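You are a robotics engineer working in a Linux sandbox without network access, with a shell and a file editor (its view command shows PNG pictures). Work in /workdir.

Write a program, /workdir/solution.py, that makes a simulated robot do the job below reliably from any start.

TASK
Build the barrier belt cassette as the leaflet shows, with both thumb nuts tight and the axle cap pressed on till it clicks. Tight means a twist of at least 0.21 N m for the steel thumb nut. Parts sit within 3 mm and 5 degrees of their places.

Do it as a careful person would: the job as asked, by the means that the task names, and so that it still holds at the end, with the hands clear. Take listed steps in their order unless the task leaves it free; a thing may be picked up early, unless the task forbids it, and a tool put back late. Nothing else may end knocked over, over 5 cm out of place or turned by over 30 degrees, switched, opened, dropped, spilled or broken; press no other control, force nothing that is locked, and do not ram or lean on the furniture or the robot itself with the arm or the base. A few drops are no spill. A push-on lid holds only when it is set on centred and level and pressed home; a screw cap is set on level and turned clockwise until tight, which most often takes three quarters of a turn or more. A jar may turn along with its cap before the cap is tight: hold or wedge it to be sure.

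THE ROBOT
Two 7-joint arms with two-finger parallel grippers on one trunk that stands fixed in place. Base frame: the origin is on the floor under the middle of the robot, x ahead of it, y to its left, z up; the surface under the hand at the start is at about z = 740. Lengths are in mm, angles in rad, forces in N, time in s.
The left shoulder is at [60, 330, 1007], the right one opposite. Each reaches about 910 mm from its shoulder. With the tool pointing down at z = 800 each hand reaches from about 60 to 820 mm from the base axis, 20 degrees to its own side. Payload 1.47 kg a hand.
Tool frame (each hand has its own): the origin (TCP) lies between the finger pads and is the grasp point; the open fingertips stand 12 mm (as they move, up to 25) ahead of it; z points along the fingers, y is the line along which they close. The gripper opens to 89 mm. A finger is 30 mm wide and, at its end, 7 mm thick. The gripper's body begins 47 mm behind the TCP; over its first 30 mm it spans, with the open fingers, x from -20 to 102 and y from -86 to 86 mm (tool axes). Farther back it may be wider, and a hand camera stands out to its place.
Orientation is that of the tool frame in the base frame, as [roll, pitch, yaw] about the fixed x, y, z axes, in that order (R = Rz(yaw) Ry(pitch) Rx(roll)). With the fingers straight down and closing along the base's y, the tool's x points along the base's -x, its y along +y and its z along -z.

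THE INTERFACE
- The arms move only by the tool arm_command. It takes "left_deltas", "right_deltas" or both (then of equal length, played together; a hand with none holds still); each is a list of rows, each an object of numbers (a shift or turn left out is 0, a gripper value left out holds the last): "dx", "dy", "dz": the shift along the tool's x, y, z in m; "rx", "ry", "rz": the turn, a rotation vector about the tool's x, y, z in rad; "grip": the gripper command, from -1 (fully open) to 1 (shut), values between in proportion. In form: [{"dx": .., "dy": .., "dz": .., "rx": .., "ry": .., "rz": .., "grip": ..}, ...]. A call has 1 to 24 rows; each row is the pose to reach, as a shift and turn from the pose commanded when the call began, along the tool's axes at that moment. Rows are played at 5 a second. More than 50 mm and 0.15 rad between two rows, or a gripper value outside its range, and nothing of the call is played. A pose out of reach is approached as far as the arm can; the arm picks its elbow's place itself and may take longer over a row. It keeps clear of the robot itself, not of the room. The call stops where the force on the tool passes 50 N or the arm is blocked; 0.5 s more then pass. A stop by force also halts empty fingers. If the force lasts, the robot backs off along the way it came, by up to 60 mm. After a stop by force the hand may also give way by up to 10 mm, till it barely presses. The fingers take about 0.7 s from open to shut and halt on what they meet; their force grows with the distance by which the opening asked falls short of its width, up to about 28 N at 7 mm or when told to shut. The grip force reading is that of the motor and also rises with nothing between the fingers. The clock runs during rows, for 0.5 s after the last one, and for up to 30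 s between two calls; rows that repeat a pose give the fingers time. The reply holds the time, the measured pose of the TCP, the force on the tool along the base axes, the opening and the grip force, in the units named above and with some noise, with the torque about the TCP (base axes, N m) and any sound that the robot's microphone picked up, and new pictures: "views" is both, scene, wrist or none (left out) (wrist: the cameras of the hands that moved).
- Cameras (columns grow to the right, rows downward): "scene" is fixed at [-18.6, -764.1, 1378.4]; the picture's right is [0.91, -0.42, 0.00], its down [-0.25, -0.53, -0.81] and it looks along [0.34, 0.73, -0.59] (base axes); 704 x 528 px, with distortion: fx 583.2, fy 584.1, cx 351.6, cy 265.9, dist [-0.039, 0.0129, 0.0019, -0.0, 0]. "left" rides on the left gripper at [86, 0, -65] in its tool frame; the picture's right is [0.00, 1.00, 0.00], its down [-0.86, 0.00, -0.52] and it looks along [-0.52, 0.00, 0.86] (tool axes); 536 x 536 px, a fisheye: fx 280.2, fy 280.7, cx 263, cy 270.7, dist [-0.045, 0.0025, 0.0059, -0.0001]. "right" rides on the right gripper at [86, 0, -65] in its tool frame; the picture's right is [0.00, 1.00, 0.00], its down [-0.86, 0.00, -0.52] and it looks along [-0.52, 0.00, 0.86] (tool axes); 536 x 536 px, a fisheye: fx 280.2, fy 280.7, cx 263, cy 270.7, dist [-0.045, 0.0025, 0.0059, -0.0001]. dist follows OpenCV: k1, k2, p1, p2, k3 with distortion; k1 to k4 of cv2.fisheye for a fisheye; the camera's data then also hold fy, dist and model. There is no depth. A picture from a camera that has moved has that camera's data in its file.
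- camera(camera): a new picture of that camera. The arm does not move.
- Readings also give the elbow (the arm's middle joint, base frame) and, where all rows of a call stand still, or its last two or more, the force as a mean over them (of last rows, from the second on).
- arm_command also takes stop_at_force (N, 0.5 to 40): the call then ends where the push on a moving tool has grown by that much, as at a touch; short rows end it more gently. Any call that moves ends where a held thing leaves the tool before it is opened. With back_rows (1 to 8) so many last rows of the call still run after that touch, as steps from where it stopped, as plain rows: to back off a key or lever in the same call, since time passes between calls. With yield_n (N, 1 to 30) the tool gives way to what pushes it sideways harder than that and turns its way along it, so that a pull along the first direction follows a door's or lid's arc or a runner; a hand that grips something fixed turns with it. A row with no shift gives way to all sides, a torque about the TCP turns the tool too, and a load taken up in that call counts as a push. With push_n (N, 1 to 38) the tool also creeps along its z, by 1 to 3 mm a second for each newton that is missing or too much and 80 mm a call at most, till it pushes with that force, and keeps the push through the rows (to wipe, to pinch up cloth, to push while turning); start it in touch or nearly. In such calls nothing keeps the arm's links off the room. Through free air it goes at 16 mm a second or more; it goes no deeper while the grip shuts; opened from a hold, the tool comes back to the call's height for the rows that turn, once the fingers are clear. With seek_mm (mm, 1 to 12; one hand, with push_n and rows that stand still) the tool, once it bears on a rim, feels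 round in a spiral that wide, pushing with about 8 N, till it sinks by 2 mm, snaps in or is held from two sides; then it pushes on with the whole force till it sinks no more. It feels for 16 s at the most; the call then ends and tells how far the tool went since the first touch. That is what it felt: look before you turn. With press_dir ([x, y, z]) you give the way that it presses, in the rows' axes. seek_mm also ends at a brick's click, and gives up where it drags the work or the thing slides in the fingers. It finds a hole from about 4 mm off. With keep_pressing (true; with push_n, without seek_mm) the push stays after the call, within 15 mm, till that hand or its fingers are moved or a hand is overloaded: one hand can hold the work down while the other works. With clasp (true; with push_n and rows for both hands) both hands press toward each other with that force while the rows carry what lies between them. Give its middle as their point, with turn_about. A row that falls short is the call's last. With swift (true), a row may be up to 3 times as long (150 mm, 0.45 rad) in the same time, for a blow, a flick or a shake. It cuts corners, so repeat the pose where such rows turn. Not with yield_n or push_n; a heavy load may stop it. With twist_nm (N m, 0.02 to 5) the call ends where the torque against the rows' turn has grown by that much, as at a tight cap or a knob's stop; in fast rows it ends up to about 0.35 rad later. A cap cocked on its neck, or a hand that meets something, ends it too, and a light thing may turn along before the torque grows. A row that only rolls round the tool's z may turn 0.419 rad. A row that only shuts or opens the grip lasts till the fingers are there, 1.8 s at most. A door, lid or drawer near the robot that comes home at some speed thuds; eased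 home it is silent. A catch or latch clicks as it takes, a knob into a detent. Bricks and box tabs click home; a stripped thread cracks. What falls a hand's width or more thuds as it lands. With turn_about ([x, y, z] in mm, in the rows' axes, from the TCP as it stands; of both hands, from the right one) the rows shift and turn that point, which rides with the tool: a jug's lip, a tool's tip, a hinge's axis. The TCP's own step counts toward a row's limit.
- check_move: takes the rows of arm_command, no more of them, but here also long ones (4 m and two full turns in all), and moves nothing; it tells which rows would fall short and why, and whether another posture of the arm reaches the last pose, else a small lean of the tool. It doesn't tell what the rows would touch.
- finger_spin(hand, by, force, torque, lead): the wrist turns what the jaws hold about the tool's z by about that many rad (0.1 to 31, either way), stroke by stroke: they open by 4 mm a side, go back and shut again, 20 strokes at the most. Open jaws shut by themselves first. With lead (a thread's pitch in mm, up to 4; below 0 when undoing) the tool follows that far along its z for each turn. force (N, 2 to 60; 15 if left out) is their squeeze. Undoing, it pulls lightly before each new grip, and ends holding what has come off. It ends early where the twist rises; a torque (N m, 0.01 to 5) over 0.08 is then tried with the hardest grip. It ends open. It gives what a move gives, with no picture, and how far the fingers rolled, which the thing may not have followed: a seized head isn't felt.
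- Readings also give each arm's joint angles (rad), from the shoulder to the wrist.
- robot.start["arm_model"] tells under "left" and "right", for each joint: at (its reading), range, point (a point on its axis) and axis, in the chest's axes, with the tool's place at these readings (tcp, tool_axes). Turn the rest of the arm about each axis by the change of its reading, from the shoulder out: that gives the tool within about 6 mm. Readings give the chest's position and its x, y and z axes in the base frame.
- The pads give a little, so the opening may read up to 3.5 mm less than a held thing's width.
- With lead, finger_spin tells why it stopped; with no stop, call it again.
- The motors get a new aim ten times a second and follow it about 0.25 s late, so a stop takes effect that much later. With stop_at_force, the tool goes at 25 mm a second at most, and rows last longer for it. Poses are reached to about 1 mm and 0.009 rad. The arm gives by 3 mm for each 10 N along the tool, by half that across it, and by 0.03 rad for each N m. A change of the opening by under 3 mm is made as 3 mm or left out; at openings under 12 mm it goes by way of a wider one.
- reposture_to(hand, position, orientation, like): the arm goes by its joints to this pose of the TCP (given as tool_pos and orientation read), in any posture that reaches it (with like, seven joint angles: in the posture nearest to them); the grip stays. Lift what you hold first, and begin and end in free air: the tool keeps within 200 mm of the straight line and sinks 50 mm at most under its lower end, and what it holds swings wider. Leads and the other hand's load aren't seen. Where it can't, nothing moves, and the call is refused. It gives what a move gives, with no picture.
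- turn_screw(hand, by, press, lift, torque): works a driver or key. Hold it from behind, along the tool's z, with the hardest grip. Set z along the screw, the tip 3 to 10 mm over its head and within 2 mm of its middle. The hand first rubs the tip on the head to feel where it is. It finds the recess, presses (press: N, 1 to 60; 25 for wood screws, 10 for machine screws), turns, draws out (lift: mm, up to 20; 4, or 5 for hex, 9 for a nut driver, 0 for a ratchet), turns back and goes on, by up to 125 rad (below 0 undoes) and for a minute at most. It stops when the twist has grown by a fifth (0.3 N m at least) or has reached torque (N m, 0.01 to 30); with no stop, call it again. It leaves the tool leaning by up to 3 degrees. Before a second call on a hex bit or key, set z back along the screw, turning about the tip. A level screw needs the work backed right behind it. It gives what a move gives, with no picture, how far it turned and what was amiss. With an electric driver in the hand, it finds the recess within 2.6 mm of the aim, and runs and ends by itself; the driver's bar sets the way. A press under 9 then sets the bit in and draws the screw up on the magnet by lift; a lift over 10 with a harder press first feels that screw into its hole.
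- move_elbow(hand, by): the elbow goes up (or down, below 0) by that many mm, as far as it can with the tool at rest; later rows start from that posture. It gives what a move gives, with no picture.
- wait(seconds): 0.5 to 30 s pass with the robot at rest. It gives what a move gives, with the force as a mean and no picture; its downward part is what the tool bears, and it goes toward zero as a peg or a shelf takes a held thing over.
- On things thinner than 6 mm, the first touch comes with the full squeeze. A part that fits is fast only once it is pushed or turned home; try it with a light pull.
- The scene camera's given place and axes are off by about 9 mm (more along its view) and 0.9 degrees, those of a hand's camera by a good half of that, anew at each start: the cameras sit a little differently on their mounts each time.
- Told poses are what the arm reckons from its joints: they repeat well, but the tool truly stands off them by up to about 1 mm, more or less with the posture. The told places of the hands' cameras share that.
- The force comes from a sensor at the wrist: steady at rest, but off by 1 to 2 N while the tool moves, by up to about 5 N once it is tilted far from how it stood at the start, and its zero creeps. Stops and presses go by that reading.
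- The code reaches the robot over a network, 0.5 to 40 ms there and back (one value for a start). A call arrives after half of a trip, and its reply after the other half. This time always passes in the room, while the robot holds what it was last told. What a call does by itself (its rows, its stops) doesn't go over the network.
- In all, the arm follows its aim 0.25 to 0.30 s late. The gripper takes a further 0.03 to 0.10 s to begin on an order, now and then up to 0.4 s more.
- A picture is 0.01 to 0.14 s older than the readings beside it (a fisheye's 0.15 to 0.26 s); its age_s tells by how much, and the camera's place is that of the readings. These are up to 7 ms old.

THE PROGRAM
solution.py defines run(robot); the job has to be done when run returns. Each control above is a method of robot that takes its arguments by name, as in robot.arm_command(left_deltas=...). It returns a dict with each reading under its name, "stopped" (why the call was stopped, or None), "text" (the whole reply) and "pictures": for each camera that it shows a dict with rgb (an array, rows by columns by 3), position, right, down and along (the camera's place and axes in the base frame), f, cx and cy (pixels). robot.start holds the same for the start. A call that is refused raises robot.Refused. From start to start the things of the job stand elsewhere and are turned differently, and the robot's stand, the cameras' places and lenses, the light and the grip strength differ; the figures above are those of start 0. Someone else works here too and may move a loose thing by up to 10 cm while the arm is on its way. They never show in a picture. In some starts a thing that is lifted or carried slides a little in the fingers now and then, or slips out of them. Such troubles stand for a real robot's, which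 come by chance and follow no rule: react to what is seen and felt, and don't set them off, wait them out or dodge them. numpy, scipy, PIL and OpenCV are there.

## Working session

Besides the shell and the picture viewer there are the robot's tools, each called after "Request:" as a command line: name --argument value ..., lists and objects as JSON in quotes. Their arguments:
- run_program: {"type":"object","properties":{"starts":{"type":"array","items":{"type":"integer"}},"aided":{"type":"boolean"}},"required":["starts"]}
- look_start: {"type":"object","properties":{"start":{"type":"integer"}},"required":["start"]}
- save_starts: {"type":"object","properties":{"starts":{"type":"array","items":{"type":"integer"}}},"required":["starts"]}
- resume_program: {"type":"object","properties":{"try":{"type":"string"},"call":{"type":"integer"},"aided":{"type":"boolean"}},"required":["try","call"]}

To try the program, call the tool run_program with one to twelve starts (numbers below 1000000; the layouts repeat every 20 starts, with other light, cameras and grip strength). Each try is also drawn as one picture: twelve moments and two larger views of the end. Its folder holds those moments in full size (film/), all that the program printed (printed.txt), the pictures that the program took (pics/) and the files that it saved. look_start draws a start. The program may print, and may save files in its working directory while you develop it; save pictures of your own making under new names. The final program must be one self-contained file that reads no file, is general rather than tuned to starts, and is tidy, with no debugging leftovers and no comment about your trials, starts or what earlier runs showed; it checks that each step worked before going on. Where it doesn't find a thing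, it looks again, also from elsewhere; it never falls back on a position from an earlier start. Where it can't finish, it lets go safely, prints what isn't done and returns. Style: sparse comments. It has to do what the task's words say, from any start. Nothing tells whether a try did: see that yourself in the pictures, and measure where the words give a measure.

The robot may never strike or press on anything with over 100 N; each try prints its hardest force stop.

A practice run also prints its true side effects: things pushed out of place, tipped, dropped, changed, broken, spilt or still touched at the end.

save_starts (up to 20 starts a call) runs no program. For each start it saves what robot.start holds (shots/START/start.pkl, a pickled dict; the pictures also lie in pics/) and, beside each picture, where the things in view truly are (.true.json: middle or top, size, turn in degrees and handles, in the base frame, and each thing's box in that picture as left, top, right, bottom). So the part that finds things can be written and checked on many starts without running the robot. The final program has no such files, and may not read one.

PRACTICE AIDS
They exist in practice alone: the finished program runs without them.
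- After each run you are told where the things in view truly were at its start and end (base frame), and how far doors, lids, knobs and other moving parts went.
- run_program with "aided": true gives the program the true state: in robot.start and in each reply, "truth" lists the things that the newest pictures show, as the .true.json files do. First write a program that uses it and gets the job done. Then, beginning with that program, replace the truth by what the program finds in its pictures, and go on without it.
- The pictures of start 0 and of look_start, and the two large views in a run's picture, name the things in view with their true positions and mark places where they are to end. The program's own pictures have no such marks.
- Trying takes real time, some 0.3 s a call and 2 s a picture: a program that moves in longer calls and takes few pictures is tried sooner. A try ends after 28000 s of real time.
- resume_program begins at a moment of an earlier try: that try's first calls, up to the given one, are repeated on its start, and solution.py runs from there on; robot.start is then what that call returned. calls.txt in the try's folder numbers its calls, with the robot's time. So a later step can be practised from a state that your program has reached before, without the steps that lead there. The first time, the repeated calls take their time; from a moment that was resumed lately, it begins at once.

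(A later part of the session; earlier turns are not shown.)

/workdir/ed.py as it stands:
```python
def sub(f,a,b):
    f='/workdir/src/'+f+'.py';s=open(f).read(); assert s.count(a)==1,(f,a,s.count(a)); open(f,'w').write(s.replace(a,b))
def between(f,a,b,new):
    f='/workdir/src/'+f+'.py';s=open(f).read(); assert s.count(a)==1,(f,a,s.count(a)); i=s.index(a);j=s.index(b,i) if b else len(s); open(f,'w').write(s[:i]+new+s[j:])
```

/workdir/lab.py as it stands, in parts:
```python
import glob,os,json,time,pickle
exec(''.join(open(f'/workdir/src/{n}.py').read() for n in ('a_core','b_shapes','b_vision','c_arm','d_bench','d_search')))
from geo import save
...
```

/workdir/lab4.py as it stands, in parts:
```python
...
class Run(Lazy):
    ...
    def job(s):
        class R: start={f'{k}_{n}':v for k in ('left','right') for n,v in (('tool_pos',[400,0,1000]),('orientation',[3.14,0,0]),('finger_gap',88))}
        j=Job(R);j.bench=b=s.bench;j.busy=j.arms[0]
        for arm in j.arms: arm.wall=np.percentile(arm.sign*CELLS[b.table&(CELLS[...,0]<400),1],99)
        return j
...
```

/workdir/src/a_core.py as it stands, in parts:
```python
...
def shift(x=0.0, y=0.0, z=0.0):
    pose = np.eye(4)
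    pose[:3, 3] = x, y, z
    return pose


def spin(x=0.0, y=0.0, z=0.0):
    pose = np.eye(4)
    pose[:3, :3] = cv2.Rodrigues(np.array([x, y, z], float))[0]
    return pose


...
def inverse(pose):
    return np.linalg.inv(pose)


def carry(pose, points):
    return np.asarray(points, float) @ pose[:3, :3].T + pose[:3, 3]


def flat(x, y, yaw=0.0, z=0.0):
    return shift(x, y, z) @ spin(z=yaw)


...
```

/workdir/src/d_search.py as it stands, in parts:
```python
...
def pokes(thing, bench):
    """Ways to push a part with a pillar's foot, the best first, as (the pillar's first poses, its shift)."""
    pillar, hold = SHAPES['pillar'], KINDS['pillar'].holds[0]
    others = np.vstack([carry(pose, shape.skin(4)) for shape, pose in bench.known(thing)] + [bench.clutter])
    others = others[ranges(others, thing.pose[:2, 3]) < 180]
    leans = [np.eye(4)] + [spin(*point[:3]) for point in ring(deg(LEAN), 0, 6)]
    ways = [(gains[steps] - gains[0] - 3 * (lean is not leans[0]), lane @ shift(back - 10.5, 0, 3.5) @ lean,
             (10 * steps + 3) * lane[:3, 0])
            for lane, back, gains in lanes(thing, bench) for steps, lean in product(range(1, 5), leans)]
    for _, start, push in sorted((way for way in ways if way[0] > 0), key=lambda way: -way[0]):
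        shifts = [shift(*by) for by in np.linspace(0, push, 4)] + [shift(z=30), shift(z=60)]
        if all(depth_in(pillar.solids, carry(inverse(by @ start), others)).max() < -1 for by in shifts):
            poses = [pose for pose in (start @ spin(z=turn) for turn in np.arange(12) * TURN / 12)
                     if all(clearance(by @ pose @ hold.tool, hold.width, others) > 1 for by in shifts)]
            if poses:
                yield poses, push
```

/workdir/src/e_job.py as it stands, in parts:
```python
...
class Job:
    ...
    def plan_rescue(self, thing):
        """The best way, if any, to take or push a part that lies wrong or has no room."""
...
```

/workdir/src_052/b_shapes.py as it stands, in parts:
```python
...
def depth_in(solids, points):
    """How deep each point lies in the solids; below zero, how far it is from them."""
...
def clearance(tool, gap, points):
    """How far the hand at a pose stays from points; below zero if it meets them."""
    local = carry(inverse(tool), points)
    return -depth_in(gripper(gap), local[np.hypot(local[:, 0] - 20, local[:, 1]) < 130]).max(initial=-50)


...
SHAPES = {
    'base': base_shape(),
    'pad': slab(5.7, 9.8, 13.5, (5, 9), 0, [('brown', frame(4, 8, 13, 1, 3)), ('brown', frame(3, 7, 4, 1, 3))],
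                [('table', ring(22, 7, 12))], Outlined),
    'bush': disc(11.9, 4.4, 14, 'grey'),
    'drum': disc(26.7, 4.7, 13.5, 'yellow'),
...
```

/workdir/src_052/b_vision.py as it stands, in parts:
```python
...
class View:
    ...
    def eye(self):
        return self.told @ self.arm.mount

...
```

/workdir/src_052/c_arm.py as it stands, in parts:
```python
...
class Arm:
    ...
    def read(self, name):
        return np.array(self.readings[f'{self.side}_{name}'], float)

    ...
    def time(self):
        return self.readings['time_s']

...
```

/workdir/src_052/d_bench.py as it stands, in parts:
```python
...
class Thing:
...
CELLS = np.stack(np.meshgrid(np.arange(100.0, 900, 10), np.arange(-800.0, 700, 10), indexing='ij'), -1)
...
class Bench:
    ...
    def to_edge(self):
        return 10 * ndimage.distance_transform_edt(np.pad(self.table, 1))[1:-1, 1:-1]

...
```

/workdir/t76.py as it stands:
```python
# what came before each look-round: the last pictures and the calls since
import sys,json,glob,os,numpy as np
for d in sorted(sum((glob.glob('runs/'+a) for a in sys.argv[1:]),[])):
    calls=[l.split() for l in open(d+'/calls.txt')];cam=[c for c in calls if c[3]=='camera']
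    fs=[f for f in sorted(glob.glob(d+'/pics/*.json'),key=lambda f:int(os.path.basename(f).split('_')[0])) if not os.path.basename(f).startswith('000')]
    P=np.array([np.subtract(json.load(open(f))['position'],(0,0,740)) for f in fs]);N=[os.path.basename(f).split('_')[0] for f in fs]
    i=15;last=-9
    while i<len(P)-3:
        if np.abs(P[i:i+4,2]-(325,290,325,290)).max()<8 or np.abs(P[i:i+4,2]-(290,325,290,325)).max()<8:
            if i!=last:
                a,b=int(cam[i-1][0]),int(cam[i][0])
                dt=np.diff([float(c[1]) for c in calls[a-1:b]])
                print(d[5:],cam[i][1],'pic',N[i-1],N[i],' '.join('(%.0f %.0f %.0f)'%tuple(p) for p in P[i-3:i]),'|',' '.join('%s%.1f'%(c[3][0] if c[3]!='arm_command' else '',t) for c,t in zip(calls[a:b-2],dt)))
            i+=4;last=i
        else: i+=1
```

```bash
cd /workdir && cat > p.py <<'EOF'
from ed import *
sub('d_search', '''        if all(depth_in(pillar.solids, carry(inverse(by @ start), others)).max() < -1 for by in shifts):''', '''        if all((depth_in(pillar.solids, carry(inverse(by @ start), others)) < -1).all() for by in shifts):''')
EOF
python3 p.py; grep -n "^def clearance" -A12 src/*.py | cut -d- -f3- ; grep -n "^def depth_in" -A14 src/*.py | cut -d- -f3-; cat > t90.py <<'EOF'
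import time
exec(open('/workdir/lab4.py').read())
np.set_printoptions(precision=0,suppress=True,linewidth=200)
R=Run('052_start332');j=R.job();b=j.bench;rng=np.random.default_rng(1);keep=[t for t in b.things if t.kind!='pad']
spots=CELLS[b.table];edge=b.to_edge()[b.table];cands=spots[(edge<35)&(spots[:,0]<800)]
for n in range(8):
    xy=cands[rng.integers(len(cands))];t=Thing('pad',flat(*xy,rng.uniform(0,6))@shift(z=5.7)@spin(y=np.pi/2));b.things=keep+[t];t0=time.time()
    m=j.plan_rescue(t);print(xy,m and (m.push,bool(m.stick)),'%.0fs'%(time.time()-t0),flush=True)
print(clearance(np.eye(4),10,np.zeros((0,3))),depth_in(SHAPES['pillar'].solids,np.zeros((0,3))))
EOF
timeout 280 python3 t90.py
```

```text
src/b_shapes.py:151:def clearance(tool, gap, points):
    """How far the hand at a pose stays from points; below zero if it meets them."""
    local = carry(inverse(tool), points)
    return -depth_in(gripper(gap), local[np.hypot(local[:, 0] - 20, local[:, 1]) < 130]).max(initial=-50)


def disc(radius, bore, height, colour):
    shape = Shape([post(radius, height)], [ring(radius, height, 12 + 4 * int(radius / 4))],
                  spots=[(colour, ring(0.6 * radius + 0.3 * bore, height, 8))],
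                  ground=[('table', ring(radius + 9, height, 12))])
    return shape + Shape([], [ring(bore, height, 12)], spots=[('dark', ring(1, height, 3))]) if bore else shape


src/b_shapes.py:139:def depth_in(solids, points):
    """How deep each point lies in the solids; below zero, how far it is from them."""
    depth = np.full(len(points), -50.0)
    for x, y, low, high, half_x, half_y, is_round in solids:
        out = np.abs(points - (x, y, (low + high) / 2))
        if is_round:
            out[:, :2] = np.hypot(out[:, 0], out[:, 1])[:, None] * (1, 0)
        out -= half_x, half_y, (high - low) / 2
        depth = np.maximum(depth, -np.linalg.norm(out.clip(0), axis=1) - out.max(1).clip(None, 0))
    return depth


def clearance(tool, gap, points):
    """How far the hand at a pose stays from points; below zero if it meets them."""
    local = carry(inverse(tool), points)
[410. 520.] (None, False) 0s
[460. 540.] (None, False) 3s
[740. 130.] (None, False) 2s
[ 780. -600.] (None, False) 0s
[ 300. -310.] (None, False) 0s
[740. 170.] (None, False) 0s
[280. 260.] (None, False) 0s
[ 280. -250.] (None, False) 0s
50.0 []
```

```bash
cd /workdir && python3 final.py final_v5.py && cp final_v5.py solution.py && rm -rf src_056 && cp -r src src_056 && grep -c DEV solution.py
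```

```text
2113 lines; over 120: 0 max 120 False
0
```

Request:
run_program --starts '[336,337,338,339,340,341,342,343,344,345]'

```text
start 336: the program ran to its end; ended at 1341 s after 585 calls; force stops 0; side effects: none; picture: runs/056_start336/film.png
truly, at the start (base frame, mm): cassette base middle [380.0, -125.0, 809.0], turned -103.0 degrees; nylon bush middle [247.0, -323.0, 747.0], turned 11.0 degrees; nylon bush middle [522.0, -65.0, 747.0], turned 20.0 degrees; spring drum middle [505.0, -276.0, 747.0], turned -70.0 degrees; red belt spool middle [256.0, -516.0, 765.0], turned 147.0 degrees; brake pad middle [259.0, -425.0, 747.0], turned 120.0 degrees; brake pad middle [400.0, -517.0, 747.0], turned 25.0 degrees; corner pillar middle [266.0, 198.0, 799.0], turned -72.0 degrees; corner pillar middle [283.0, 146.0, 799.0], turned -72.0 degrees; corner pillar middle [323.0, 217.0, 799.0], turned -72.0 degrees; corner pillar middle [340.0, 164.0, 799.0], turned -72.0 degrees; belt roller middle [299.0, 94.0, 796.0], turned -72.0 degrees; belt roller middle [356.0, 112.0, 796.0], turned -72.0 degrees; wall panel middle [367.0, -254.0, 798.0], turned -8.0 degrees; wall panel middle [360.0, -303.0, 798.0], turned -8.0 degrees; wall panel middle [354.0, -353.0, 798.0], turned -8.0 degrees
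truly, at the end (base frame, mm): cassette base middle [380.0, -125.0, 809.0], turned -103.0 degrees; corner pillar middle [440.0, -88.0, 799.0], turned 154.0 degrees; corner pillar middle [321.0, -161.0, 799.0], turned -25.0 degrees; corner pillar middle [416.0, -184.0, 799.0], turned 125.0 degrees; corner pillar middle [344.0, -66.0, 799.0], turned 19.0 degrees; belt roller middle [333.0, -102.0, 796.0], turned -40.0 degrees; belt roller middle [328.0, -124.0, 796.0], turned 138.0 degrees; wall panel middle [431.0, -137.0, 798.0], turned 76.0 degrees; wall panel middle [367.0, -176.0, 798.0], turned -14.0 degrees; cassette lid middle [380.0, -124.0, 855.0], turned -13.0 degrees; steel thumb nut middle [321.0, -161.0, 859.0], turned -1.0 degrees; steel thumb nut middle [439.0, -88.0, 859.0], turned -79.0 degrees; axle cap middle [380.0, -125.0, 874.0], turned -38.0 degrees

start 337: the program ran to its end; ended at 1433 s after 647 calls; force stops 0; side effects: none; picture: runs/056_start337/film.png
truly, at the start (base frame, mm): cassette base middle [543.0, -56.0, 809.0], turned 121.0 degrees; nylon bush middle [340.0, -440.0, 747.0], turned 49.0 degrees; nylon bush middle [418.0, -15.0, 747.0], turned -39.0 degrees; spring drum middle [406.0, -338.0, 747.0], turned 124.0 degrees; red belt spool middle [554.0, -224.0, 765.0], turned -132.0 degrees; brake pad middle [418.0, -130.0, 747.0], turned -38.0 degrees; brake pad middle [330.0, -91.0, 747.0], turned -136.0 degrees; corner pillar middle [348.0, 164.0, 799.0], turned -85.0 degrees; corner pillar middle [354.0, 109.0, 799.0], turned -85.0 degrees; corner pillar middle [408.0, 170.0, 799.0], turned -85.0 degrees; corner pillar middle [413.0, 115.0, 799.0], turned -85.0 degrees; belt roller middle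 [359.0, 55.0, 796.0], turned -85.0 degrees; belt roller middle [418.0, 60.0, 796.0], turned -85.0 degrees; wall panel middle [527.0, -386.0, 798.0], turned -3.0 degrees; wall panel middle [524.0, -436.0, 798.0], turned -3.0 degrees; wall panel middle [521.0, -486.0, 798.0], turned -3.0 degrees
truly, at the end (base frame, mm): cassette base middle [544.0, -56.0, 809.0], turned 121.0 degrees; spring drum middle [544.0, -56.0, 773.0], turned -174.0 degrees; red belt spool middle [544.0, -56.0, 805.0], turned -11.0 degrees; corner pillar middle [611.0, -72.0, 799.0], turned 110.0 degrees; corner pillar middle [477.0, -40.0, 799.0], turned 35.0 degrees; corner pillar middle [527.0, -124.0, 799.0], turned 146.0 degrees; wall panel middle [498.0, -83.0, 798.0], turned -59.0 degrees; wall panel middle [571.0, -101.0, 798.0], turned 31.0 degrees; cassette lid middle [544.0, -57.0, 855.0], turned 31.0 degrees; steel thumb nut middle [560.0, 11.0, 859.0], turned -8.0 degrees; steel thumb nut middle [527.0, -123.0, 859.0], turned 77.0 degrees; axle cap middle [544.0, -56.0, 874.0], turned -80.0 degrees; panel stand middle [524.0, -436.0, 753.0], turned -93.0 degrees

start 338: the program ran to its end; ended at 1467 s after 656 calls; force stops 0; side effects: none; picture: runs/056_start338/film.png
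truly, at the start (base frame, mm): cassette base middle [516.0, -51.0, 809.0], turned 82.0 degrees; nylon bush middle [301.0, 16.0, 747.0], turned -177.0 degrees; nylon bush middle [363.0, 36.0, 747.0], turned 118.0 degrees; spring drum middle [300.0, -92.0, 747.0], turned 76.0 degrees; red belt spool middle [544.0, -426.0, 765.0], turned 52.0 degrees; brake pad middle [473.0, 116.0, 747.0], turned -77.0 degrees; brake pad middle [378.0, -83.0, 747.0], turned 78.0 degrees; corner pillar middle [314.0, 313.0, 799.0], turned -85.0 degrees; corner pillar middle [318.0, 258.0, 799.0], turned -85.0 degrees; corner pillar middle [374.0, 318.0, 799.0], turned -85.0 degrees; corner pillar middle [378.0, 263.0, 799.0], turned -85.0 degrees; belt roller middle [323.0, 204.0, 796.0], turned -85.0 degrees; belt roller middle [382.0, 208.0, 796.0], turned -85.0 degrees; wall panel middle [485.0, -187.0, 798.0], turned 8.0 degrees; wall panel middle [492.0, -237.0, 798.0], turned 8.0 degrees; wall panel middle [499.0, -286.0, 798.0], turned 8.0 degrees
truly, at the end (base frame, mm): cassette base middle [517.0, -51.0, 809.0], turned 82.0 degrees; corner pillar middle [461.0, -93.0, 799.0], turned 27.0 degrees; corner pillar middle [475.0, 4.0, 799.0], turned -5.0 degrees; corner pillar middle [559.0, -107.0, 799.0], turned 116.0 degrees; belt roller middle [566.0, -69.0, 796.0], turned 131.0 degrees; wall panel middle [509.0, -103.0, 798.0], turned -8.0 degrees; wall panel middle [464.0, -43.0, 798.0], turned 82.0 degrees; cassette lid middle [516.0, -51.0, 855.0], turned -8.0 degrees; steel thumb nut middle [461.0, -93.0, 859.0], turned 33.0 degrees; steel thumb nut middle [572.0, -9.0, 859.0], turned -140.0 degrees; axle cap middle [517.0, -51.0, 874.0], turned -61.0 degrees

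start 339: the program ran to its end; ended at 3469 s after 1738 calls; force stops 0; side effects: none; picture: runs/056_start339/film.png
truly, at the start (base frame, mm): cassette base middle [453.0, -49.0, 809.0], turned 89.0 degrees; nylon bush middle [451.0, -408.0, 747.0], turned 108.0 degrees; nylon bush middle [547.0, -329.0, 747.0], turned -165.0 degrees; spring drum middle [315.0, -5.0, 747.0], turned -15.0 degrees; red belt spool middle [504.0, -162.0, 765.0], turned 83.0 degrees; brake pad middle [346.0, -112.0, 747.0], turned -174.0 degrees; brake pad middle [412.0, -470.0, 747.0], turned -160.0 degrees; corner pillar middle [330.0, 181.0, 799.0], turned -88.0 degrees; corner pillar middle [332.0, 126.0, 799.0], turned -88.0 degrees; corner pillar middle [390.0, 182.0, 799.0], turned -88.0 degrees; corner pillar middle [392.0, 127.0, 799.0], turned -88.0 degrees; belt roller middle [333.0, 71.0, 796.0], turned -88.0 degrees; belt roller middle [393.0, 72.0, 796.0], turned -88.0 degrees; wall panel middle [366.0, -233.0, 798.0], turned 3.0 degrees; wall panel middle [369.0, -283.0, 798.0], turned 3.0 degrees; wall panel middle [372.0, -333.0, 798.0], turned 3.0 degrees
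truly, at the end (base frame, mm): cassette base middle [453.0, -49.0, 809.0], turned 89.0 degrees; corner pillar middle [500.0, -99.0, 799.0], turned 120.0 degrees; corner pillar middle [403.0, -97.0, 799.0], turned 111.0 degrees; corner pillar middle [405.0, 0.0, 799.0], turned 0.0 degrees; corner pillar middle [503.0, -2.0, 799.0], turned -74.0 degrees; belt roller middle [504.0, -40.0, 796.0], turned -45.0 degrees; belt roller middle [503.0, -62.0, 796.0], turned -25.0 degrees; wall panel middle [400.0, -48.0, 798.0], turned 89.0 degrees; wall panel middle [454.0, 3.0, 798.0], turned -1.0 degrees; wall panel middle [452.0, -103.0, 798.0], turned -1.0 degrees; cassette lid middle [453.0, -49.0, 855.0], turned 89.0 degrees; steel thumb nut middle [403.0, -97.0, 859.0], turned -82.0 degrees; steel thumb nut middle [503.0, -2.0, 859.0], turned 154.0 degrees; axle cap middle [453.0, -49.0, 874.0], turned 162.0 degrees; panel stand middle [369.0, -283.0, 753.0], turned -88.0 degrees

start 340: the program ran to its end; ended at 1343 s after 578 calls; force stops 0; side effects: none; picture: runs/056_start340/film.png
truly, at the start (base frame, mm): cassette base middle [385.0, 31.0, 809.0], turned 91.0 degrees; nylon bush middle [538.0, -150.0, 747.0], turned 128.0 degrees; nylon bush middle [516.0, 63.0, 747.0], turned 29.0 degrees; spring drum middle [519.0, -84.0, 747.0], turned 174.0 degrees; red belt spool middle [249.0, -76.0, 765.0], turned -55.0 degrees; brake pad middle [316.0, -426.0, 747.0], turned 177.0 degrees; brake pad middle [464.0, -430.0, 747.0], turned -71.0 degrees; corner pillar middle [293.0, 304.0, 799.0], turned -112.0 degrees; corner pillar middle [272.0, 253.0, 799.0], turned -112.0 degrees; corner pillar middle [348.0, 282.0, 799.0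], turned -112.0 degrees; corner pillar middle [328.0, 231.0, 799.0], turned -112.0 degrees; belt roller middle [252.0, 202.0, 796.0], turned -112.0 degrees; belt roller middle [307.0, 180.0, 796.0], turned -112.0 degrees; wall panel middle [437.0, -256.0, 798.0], turned 1.0 degrees; wall panel middle [437.0, -306.0, 798.0], turned 1.0 degrees; wall panel middle [438.0, -356.0, 798.0], turned 1.0 degrees
truly, at the end (base frame, mm): cassette base middle [385.0, 30.0, 809.0], turned 91.0 degrees; corner pillar middle [337.0, -20.0, 799.0], turned -51.0 degrees; corner pillar middle [435.0, -17.0, 799.0], turned 84.0 degrees; corner pillar middle [336.0, 78.0, 799.0], turned -20.0 degrees; belt roller middle [436.0, 20.0, 796.0], turned -94.0 degrees; belt roller middle [436.0, 42.0, 796.0], turned -66.0 degrees; wall panel middle [332.0, 29.0, 798.0], turned 91.0 degrees; wall panel middle [386.0, -23.0, 798.0], turned 1.0 degrees; cassette lid middle [386.0, 31.0, 855.0], turned -179.0 degrees; steel thumb nut middle [433.0, 80.0, 859.0], turned -51.0 degrees; steel thumb nut middle [337.0, -20.0, 859.0], turned -58.0 degrees; axle cap middle [385.0, 30.0, 874.0], turned -130.0 degrees; panel stand middle [437.0, -306.0, 753.0], turned -89.0 degrees

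start 341: the program ran to its end; ended at 1483 s after 651 calls; force stops 0; side effects: none; picture: runs/056_start341/film.png
truly, at the start (base frame, mm): cassette base middle [504.0, 40.0, 809.0], turned -166.0 degrees; nylon bush middle [238.0, -336.0, 747.0], turned 25.0 degrees; nylon bush middle [509.0, -246.0, 747.0], turned -115.0 degrees; spring drum middle [251.0, -124.0, 747.0], turned -134.0 degrees; red belt spool middle [356.0, 46.0, 765.0], turned 117.0 degrees; brake pad middle [308.0, -381.0, 747.0], turned -19.0 degrees; brake pad middle [549.0, -134.0, 747.0], turned -134.0 degrees; corner pillar middle [270.0, 281.0, 799.0], turned -104.0 degrees; corner pillar middle [257.0, 227.0, 799.0], turned -104.0 degrees; corner pillar middle [328.0, 266.0, 799.0], turned -104.0 degrees; corner pillar middle [315.0, 213.0, 799.0], turned -104.0 degrees; belt roller middle [243.0, 174.0, 796.0], turned -104.0 degrees; belt roller middle [301.0, 159.0, 796.0], turned -104.0 degrees; wall panel middle [378.0, -138.0, 798.0], turned 7.0 degrees; wall panel middle [384.0, -187.0, 798.0], turned 7.0 degrees; wall panel middle [391.0, -237.0, 798.0], turned 7.0 degrees
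truly, at the end (base frame, mm): cassette base middle [504.0, 40.0, 809.0], turned -166.0 degrees; red belt spool middle [504.0, 40.0, 805.0], turned 176.0 degrees; brake pad middle [479.0, 34.0, 759.0], turned -166.0 degrees; corner pillar middle [564.0, 4.0, 799.0], turned 119.0 degrees; corner pillar middle [445.0, 75.0, 799.0], turned -120.0 degrees; corner pillar middle [540.0, 99.0, 799.0], turned -106.0 degrees; corner pillar middle [469.0, -19.0, 799.0], turned 90.0 degrees; wall panel middle [517.0, -11.0, 798.0], turned 14.0 degrees; wall panel middle [453.0, 28.0, 798.0], turned 104.0 degrees; wall panel middle [555.0, 53.0, 798.0], turned -76.0 degrees; cassette lid middle [504.0, 40.0, 855.0], turned 14.0 degrees; steel thumb nut middle [445.0, 76.0, 859.0], turned 151.0 degrees; steel thumb nut middle [563.0, 4.0, 859.0], turned -9.0 degrees; axle cap middle [504.0, 40.0, 874.0], turned -63.0 degrees

start 342: the program ran to its end; ended at 1504 s after 680 calls; force stops 0; side effects: none; picture: runs/056_start342/film.png
truly, at the start (base frame, mm): cassette base middle [343.0, -160.0, 809.0], turned -63.0 degrees; nylon bush middle [337.0, -546.0, 747.0], turned -72.0 degrees; nylon bush middle [315.0, -468.0, 747.0], turned 20.0 degrees; spring drum middle [271.0, -351.0, 747.0], turned -9.0 degrees; red belt spool middle [498.0, -280.0, 765.0], turned -58.0 degrees; brake pad middle [310.0, -286.0, 747.0], turned -53.0 degrees; brake pad middle [477.0, -195.0, 747.0], turned 93.0 degrees; corner pillar middle [243.0, 101.0, 799.0], turned -94.0 degrees; corner pillar middle [240.0, 46.0, 799.0], turned -94.0 degrees; corner pillar middle [303.0, 97.0, 799.0], turned -94.0 degrees; corner pillar middle [300.0, 42.0, 799.0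], turned -94.0 degrees; belt roller middle [236.0, -9.0, 796.0], turned -94.0 degrees; belt roller middle [296.0, -12.0, 796.0], turned -94.0 degrees; wall panel middle [439.0, -443.0, 798.0], turned 14.0 degrees; wall panel middle [450.0, -491.0, 798.0], turned 14.0 degrees; wall panel middle [462.0, -540.0, 798.0], turned 14.0 degrees
truly, at the end (base frame, mm): cassette base middle [342.0, -161.0, 809.0], turned -63.0 degrees; corner pillar middle [363.0, -94.0, 799.0], turned 23.0 degrees; corner pillar middle [277.0, -140.0, 799.0], turned 68.0 degrees; corner pillar middle [322.0, -226.0, 799.0], turned 158.0 degrees; corner pillar middle [409.0, -181.0, 799.0], turned 83.0 degrees; wall panel middle [366.0, -208.0, 798.0], turned 27.0 degrees; wall panel middle [318.0, -114.0, 798.0], turned 27.0 degrees; cassette lid middle [343.0, -161.0, 855.0], turned 27.0 degrees; steel thumb nut middle [321.0, -227.0, 859.0], turned -167.0 degrees; steel thumb nut middle [363.0, -95.0, 859.0], turned 41.0 degrees; axle cap middle [342.0, -161.0, 874.0], turned 133.0 degrees; panel stand middle [450.0, -491.0, 753.0], turned -76.0 degrees

start 343: the program ran to its end; ended at 1454 s after 631 calls; force stops 0; side effects: none; picture: runs/056_start343/film.png
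truly, at the start (base frame, mm): cassette base middle [548.0, 37.0, 809.0], turned -170.0 degrees; nylon bush middle [422.0, -40.0, 747.0], turned -140.0 degrees; nylon bush middle [389.0, 38.0, 747.0], turned -169.0 degrees; spring drum middle [400.0, -194.0, 747.0], turned -57.0 degrees; red belt spool middle [671.0, -239.0, 765.0], turned -174.0 degrees; brake pad middle [380.0, -320.0, 747.0], turned -146.0 degrees; brake pad middle [482.0, -63.0, 747.0], turned -2.0 degrees; corner pillar middle [369.0, 215.0, 799.0], turned -88.0 degrees; corner pillar middle [371.0, 160.0, 799.0], turned -88.0 degrees; corner pillar middle [428.0, 217.0, 799.0], turned -88.0 degrees; corner pillar middle [431.0, 162.0, 799.0], turned -88.0 degrees; belt roller middle [373.0, 105.0, 796.0], turned -88.0 degrees; belt roller middle [433.0, 108.0, 796.0], turned -88.0 degrees; wall panel middle [555.0, -200.0, 798.0], turned 0.0 degrees; wall panel middle [555.0, -250.0, 798.0], turned 0.0 degrees; wall panel middle [555.0, -300.0, 798.0], turned 0.0 degrees
truly, at the end (base frame, mm): cassette base middle [547.0, 38.0, 809.0], turned -171.0 degrees; red belt spool middle [547.0, 38.0, 805.0], turned -60.0 degrees; brake pad middle [523.0, 33.0, 759.0], turned 9.0 degrees; corner pillar middle [603.0, -3.0, 799.0], turned 131.0 degrees; corner pillar middle [491.0, 78.0, 799.0], turned 11.0 degrees; corner pillar middle [507.0, -19.0, 799.0], turned 101.0 degrees; wall panel middle [495.0, 29.0, 798.0], turned -81.0 degrees; wall panel middle [556.0, -15.0, 798.0], turned 10.0 degrees; wall panel middle [599.0, 46.0, 798.0], turned -81.0 degrees; cassette lid middle [548.0, 37.0, 855.0], turned -171.0 degrees; steel thumb nut middle [603.0, -3.0, 859.0], turned 8.0 degrees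; steel thumb nut middle [491.0, 78.0, 859.0], turned 156.0 degrees; axle cap middle [547.0, 38.0, 874.0], turned 159.0 degrees

start 344: the program ran to its end; ended at 1459 s after 660 calls; force stops 0; side effects: none; picture: runs/056_start344/film.png
truly, at the start (base frame, mm): cassette base middle [356.0, 41.0, 809.0], turned -88.0 degrees; nylon bush middle [471.0, -202.0, 747.0], turned 53.0 degrees; nylon bush middle [551.0, -28.0, 747.0], turned -161.0 degrees; spring drum middle [368.0, -141.0, 747.0], turned -120.0 degrees; red belt spool middle [477.0, 82.0, 765.0], turned 171.0 degrees; brake pad middle [261.0, -138.0, 747.0], turned 16.0 degrees; brake pad middle [212.0, -85.0, 747.0], turned -170.0 degrees; corner pillar middle [260.0, 267.0, 799.0], turned -88.0 degrees; corner pillar middle [261.0, 212.0, 799.0], turned -88.0 degrees; corner pillar middle [320.0, 269.0, 799.0], turned -88.0 degrees; corner pillar middle [321.0, 214.0, 799.0], turned -88.0 degrees; belt roller middle [263.0, 157.0, 796.0], turned -88.0 degrees; belt roller middle [323.0, 159.0, 796.0], turned -88.0 degrees; wall panel middle [353.0, -300.0, 798.0], turned 29.0 degrees; wall panel middle [377.0, -344.0, 798.0], turned 29.0 degrees; wall panel middle [401.0, -387.0, 798.0], turned 29.0 degrees
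truly, at the end (base frame, mm): cassette base middle [356.0, 40.0, 809.0], turned -88.0 degrees; red belt spool middle [355.0, 40.0, 805.0], turned 158.0 degrees; corner pillar middle [403.0, 91.0, 799.0], turned -102.0 degrees; corner pillar middle [309.0, -10.0, 799.0], turned -26.0 degrees; corner pillar middle [406.0, -7.0, 799.0], turned -131.0 degrees; corner pillar middle [306.0, 88.0, 799.0], turned 2.0 degrees; belt roller middle [304.0, 50.0, 796.0], turned -26.0 degrees; belt roller middle [305.0, 28.0, 796.0], turned 140.0 degrees; wall panel middle [357.0, -12.0, 798.0], turned 2.0 degrees; wall panel middle [409.0, 42.0, 798.0], turned 92.0 degrees; cassette lid middle [356.0, 41.0, 855.0], turned 2.0 degrees; steel thumb nut middle [403.0, 91.0, 859.0], turned -92.0 degrees; steel thumb nut middle [308.0, -10.0, 859.0], turned 66.0 degrees; axle cap middle [356.0, 40.0, 874.0], turned 140.0 degrees; panel stand middle [377.0, -343.0, 753.0], turned -61.0 degrees

start 345: the program ran to its end; ended at 1414 s after 645 calls; force stops 0; side effects: none; picture: runs/056_start345/film.png
truly, at the start (base frame, mm): cassette base middle [362.0, -212.0, 809.0], turned 83.0 degrees; nylon bush middle [301.0, 9.0, 747.0], turned -150.0 degrees; nylon bush middle [528.0, -132.0, 747.0], turned -76.0 degrees; spring drum middle [570.0, -37.0, 747.0], turned -104.0 degrees; red belt spool middle [442.0, -28.0, 765.0], turned 160.0 degrees; brake pad middle [335.0, -359.0, 747.0], turned -108.0 degrees; brake pad middle [640.0, -294.0, 747.0], turned 15.0 degrees; corner pillar middle [370.0, 252.0, 799.0], turned -82.0 degrees; corner pillar middle [378.0, 198.0, 799.0], turned -82.0 degrees; corner pillar middle [429.0, 261.0, 799.0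], turned -82.0 degrees; corner pillar middle [437.0, 206.0, 799.0], turned -82.0 degrees; belt roller middle [386.0, 143.0, 796.0], turned -82.0 degrees; belt roller middle [445.0, 152.0, 796.0], turned -82.0 degrees; wall panel middle [504.0, -252.0, 798.0], turned 12.0 degrees; wall panel middle [515.0, -301.0, 798.0], turned 12.0 degrees; wall panel middle [525.0, -350.0, 798.0], turned 12.0 degrees
truly, at the end (base frame, mm): cassette base middle [363.0, -213.0, 809.0], turned 83.0 degrees; corner pillar middle [309.0, -255.0, 799.0], turned 139.0 degrees; corner pillar middle [417.0, -170.0, 799.0], turned -89.0 degrees; corner pillar middle [321.0, -158.0, 799.0], turned -14.0 degrees; corner pillar middle [405.0, -268.0, 799.0], turned -119.0 degrees; belt roller middle [412.0, -230.0, 796.0], turned -28.0 degrees; belt roller middle [415.0, -209.0, 796.0], turned -59.0 degrees; wall panel middle [310.0, -206.0, 798.0], turned 83.0 degrees; wall panel middle [357.0, -265.0, 798.0], turned -7.0 degrees; cassette lid middle [362.0, -213.0, 855.0], turned -97.0 degrees; steel thumb nut middle [417.0, -170.0, 859.0], turned 141.0 degrees; steel thumb nut middle [308.0, -255.0, 859.0], turned 10.0 degrees; axle cap middle [363.0, -213.0, 874.0], turned -109.0 degrees
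```

```bash
cd /workdir; cmp solution.py final_v5.py && echo "solution = v5"; for d in runs/056_start*; do echo "$d: [$(cat $d/printed.txt)]"; done; python3 t76.py '056*' | cut -c1-220; cat t69.py t82.py
```

```text
solution = v5
runs/056_start336: []
runs/056_start337: []
runs/056_start338: []
runs/056_start339: []
runs/056_start340: []
runs/056_start341: []
runs/056_start342: []
runs/056_start343: []
runs/056_start344: []
runs/056_start345: []
056_start337 725.1 pic 458 470 (545 -47 324) (614 -392 275) (614 -392 207) | 2.8 1.2 1.5 1.2 2.8 1.3 1.6 r3.0 1.0
056_start337 903.1 pic 571 580 (588 -131 246) (320 178 274) (319 179 120) | 1.1 5.3 1.2 1.4 1.4 r0.8 1.0
056_start338 108.4 pic 073 084 (520 -30 263) (521 63 289) (520 63 130) | 1.1 5.4 1.3 1.4 1.4 r2.7 1.0
056_start338 257.5 pic 148 175 (517 -44 279) (544 -90 133) (544 -89 263) | 2.6 r3.4 r1.8 1.3 1.4 9.7 2.2 1.2 5.4 2.6 2.0 9.5 3.0 1.2 5.4 2.3 1.4 1.4 r2.7 1.0
056_start339 426.0 pic 287 297 (537 -74 247) (408 -482 275) (407 -482 118) | 1.0 5.3 1.4 1.3 1.3 r5.1 0.9
056_start339 746.5 pic 473 497 (458 -327 274) (458 -328 208) (458 -32 327) | 2.7 0.9 5.4 0.7 0.9 1.7 0.9 3.2 0.9 2.1 1.0 2.1 0.9 2.3 0.9 2.2 0.9 1.2 1.4 3.9 1.9
056_start339 864.6 pic 557 564 (269 177 324) (397 103 290) (346 -37 324) | r12.8 1.3 r2.9 1.0
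056_start339 1719.5 pic 1019 1029 (446 -49 324) (446 -49 322) (445 -49 321) | 2.3 0.9 5.6 5.3 1.1 5.4 1.1
056_start339 1877.9 pic 1122 1130 (447 -50 324) (446 -49 324) (446 -48 323) | 2.2 1.0 2.8 3.1 5.4 1.1
056_start339 1980.6 pic 1183 1191 (447 -50 324) (446 -50 323) (446 -50 321) | 2.4 1.0 2.6 3.1 5.4 1.1
056_start339 2090.8 pic 1251 1258 (459 -328 207) (447 -50 323) (447 -49 323) | 2.6 1.0 2.7 3.1 2.4
056_start339 2138.7 pic 1283 1294 (453 -224 324) (452 -228 275) (455 -225 207) | 2.8 1.1 1.3 1.2 2.7 1.3 1.6 r3.2 0.9
056_start339 2210.1 pic 1333 1341 (471 -45 324) (472 -46 324) (537 -106 274) | 1.0 2.3 0.9 1.6 r3.6 0.9
056_start339 2319.2 pic 1376 1395 (458 -105 290) (361 -216 325) (509 -325 245) | 1.4 0.9 5.4 0.9 2.7 0.9 1.7 0.9 2.1 1.0 1.9 1.3 4.5 1.4 1.5 r2.8 0.9
056_start339 2359.6 pic 1411 1423 (313 -433 324) (457 -329 275) (457 -331 207) | 2.8 1.1 1.4 3.5 1.2 2.3 1.5 r3.4 0.9
056_start339 3296.5 pic 1705 1727 (457 -45 256) (434 -176 247) (438 -60 277) | 2.8 2.1 f11.1 1.0 2.5 4.5 r2.6 r2.4 2.2 1.7 9.4 1.8 0.9 5.3 2.0 1.3 1.3 r2.5 1.0
056_start341 480.7 pic 280 305 (279 3 150) (514 36 286) (501 -46 247) | 2.7 r2.8 r1.8 1.2 1.7 9.6 2.0 1.4 5.3 2.6 3.4 9.4 3.1 1.2 5.4 2.2 1.3 1.4 r3.1 1.0
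056_start341 921.5 pic 567 575 (619 165 123) (514 27 261) (526 123 248) | 1.0 2.4 1.2 1.3 r5.2 1.0
056_start342 109.0 pic 074 085 (354 -144 264) (441 -136 290) (441 -137 132) | 1.0 5.4 1.3 1.4 1.3 r1.1 0.9
056_start342 204.4 pic 138 154 (445 -182 130) (353 -156 278) (327 -210 133) | 1.2 1.0 0.9 1.2 1.0 1.0 5.3 1.6 1.4 1.3 r5.6 0.9
056_start342 765.3 pic 479 488 (218 96 210) (346 -156 318) (346 -145 248) | 1.0 2.4 1.2 1.3 r2.1 0.9
056_start343 401.7 pic 265 273 (634 104 247) (715 -314 275) (715 -314 151) | 1.0 4.8 1.3 1.2 r4.4 1.0
056_start343 1391.1 pic 624 652 (554 25 256) (673 -55 247) (565 25 279) | 2.8 2.2 f11.4 1.0 2.6 4.0 r2.1 r3.2 1.1 2.0 9.4 2.0 1.2 5.4 2.6 3.0 9.3 3.0 1.2 5.4 2.2 1.4 1.3 r4.8 1.0
056_start344 191.1 pic 133 149 (372 38 279) (322 0 134) (322 1 134) | 1.1 1.0 1.0 1.5 1.6 1.0 5.3 1.0 1.4 1.3 r1.8 1.0
056_start344 651.3 pic 428 441 (369 51 247) (346 244 274) (346 244 209) | 3.2 1.1 1.4 2.1 1.4 2.4 1.1 1.6 r2.4 0.9
056_start345 197.9 pic 117 143 (401 -181 132) (401 -182 132) (400 -181 261) | 2.2 r2.1 0.9 1.3 9.7 2.1 1.2 5.3 2.6 3.0 9.5 3.0 1.1 5.4 2.3 1.3 1.4 r3.0 0.9
056_start345 330.2 pic 224 234 (396 -293 248) (570 -123 275) (570 -123 114) | 1.0 5.3 1.4 1.3 1.2 r5.3 1.0
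# inner-state montage of final-build runs: t69.py GLOB  bases from args file
import sys,json,glob,os,cv2,numpy as np
B=json.loads(sys.argv[2]);rows=[[],[],[]]
for d in sorted(glob.glob('runs/'+sys.argv[1])):
    s=d.split('start')[1]
    if s not in B: continue
    fs=[f for f in sorted(glob.glob(d+'/pics/*.json'),key=lambda f:int(os.path.basename(f).split('_')[0])) if not os.path.basename(f).startswith('000')]
    J=[json.load(open(f)) for f in fs];P=np.array([np.subtract(j['position'],(0,0,740)) for j in J])
    done=[i for i in range(15,len(P)) if abs(P[i,2]-248)<2.8 and np.hypot(*(P[i,:2]-B[s]))<170]
    for row,i,z,h in zip(rows,(done[0],done[-4],len(P)-1),(15,100,115),(62,95,85)):
        p=J[i];im=cv2.imread(fs[i][:-4]+'png');v=np.array([p['right'],p['down'],p['along']])@(np.r_[B[s],740+z]-p['position']);o=np.hypot(*v[:2]);a=np.arctan2(o,v[2])
        u=v[:2]*a*np.polyval(np.r_[p['dist'][::-1],1],a*a)/o*(p['f'],p['fy'])+(p['cx'],p['cy'])
        c=cv2.resize(cv2.getRectSubPix(im,(2*h,2*h),tuple(map(float,u))),(250,250),interpolation=cv2.INTER_CUBIC);cv2.putText(c,s,(5,20),0,.6,(0,0,255),2);row.append(c)
out=[]
for k in range(0,len(rows[0]),6):
    for row in rows[:2]:
        r=row[k:k+6];r+=[r[0]*0]*(6-len(r));out.append(np.hstack(r))
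cv2.imwrite('v/inner.png',np.vstack(out))
# last picture before the lid is fetched, and the last picture of all
import sys,json,glob,os,cv2,numpy as np
B=json.loads(sys.argv[2]);rows=[[],[]]
def crop(f,p,at,z,h,s):
    im=cv2.imread(f[:-4]+'png');v=np.array([p['right'],p['down'],p['along']])@(np.r_[at,740+z]-p['position']);o=np.hypot(*v[:2]);a=np.arctan2(o,v[2])
    u=v[:2]*a*np.polyval(np.r_[p['dist'][::-1],1],a*a)/o*(p['f'],p['fy'])+(p['cx'],p['cy'])
    c=cv2.resize(cv2.getRectSubPix(im,(2*h,2*h),tuple(map(float,u))),(250,250),interpolation=cv2.INTER_CUBIC);cv2.putText(c,s,(5,20),0,.6,(0,0,255),2);return c
for d in sorted(glob.glob('runs/'+sys.argv[1])):
    s=d.split('start')[1]
    if s not in B: continue
    fs=[f for f in sorted(glob.glob(d+'/pics/*.json'),key=lambda f:int(os.path.basename(f).split('_')[0])) if not os.path.basename(f).startswith('000')]
    J=[json.load(open(f)) for f in fs];P=np.array([np.subtract(j['position'],(0,0,740)) for j in J])
    near=[i for i in range(15,len(P)) if P[i,2]>305 and np.hypot(*(P[i,:2]-B[s]))<15]
    last=None
    for i in near:
        c=crop(fs[i],J[i],B[s],105,90,s).astype(int)
        if ((c[...,2]>c[...,1]+40)&(c[...,2]>c[...,0]+40)).mean()>0.04: last=i
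    rows[0].append(crop(fs[last],J[last],B[s],105,90,s));rows[1].append(crop(fs[-1],J[-1],B[s],115,130,s))
out=[]
for k in range(0,len(rows[0]),6):
    for row in rows:
        r=row[k:k+6];r+=[r[0]*0]*(6-len(r));out.append(np.hstack(r))
cv2.imwrite('v/inner2.png',np.vstack(out))
```

```bash
cd /workdir && B='{"336":[380,-125],"337":[544,-56],"338":[516,-51],"339":[453,-49],"340":[385,30],"341":[504,40],"342":[342,-161],"343":[547,38],"344":[356,40],"345":[363,-213]}'; python3 t69.py '056*' "$B"; python3 t82.py '056*' "$B"; ls -la v/inner*.png
```

```text
-rw-r--r-- 1 agent agent 1831492 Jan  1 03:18 v/inner.png
-rw-r--r-- 1 agent agent 1701359 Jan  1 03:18 v/inner2.png
```

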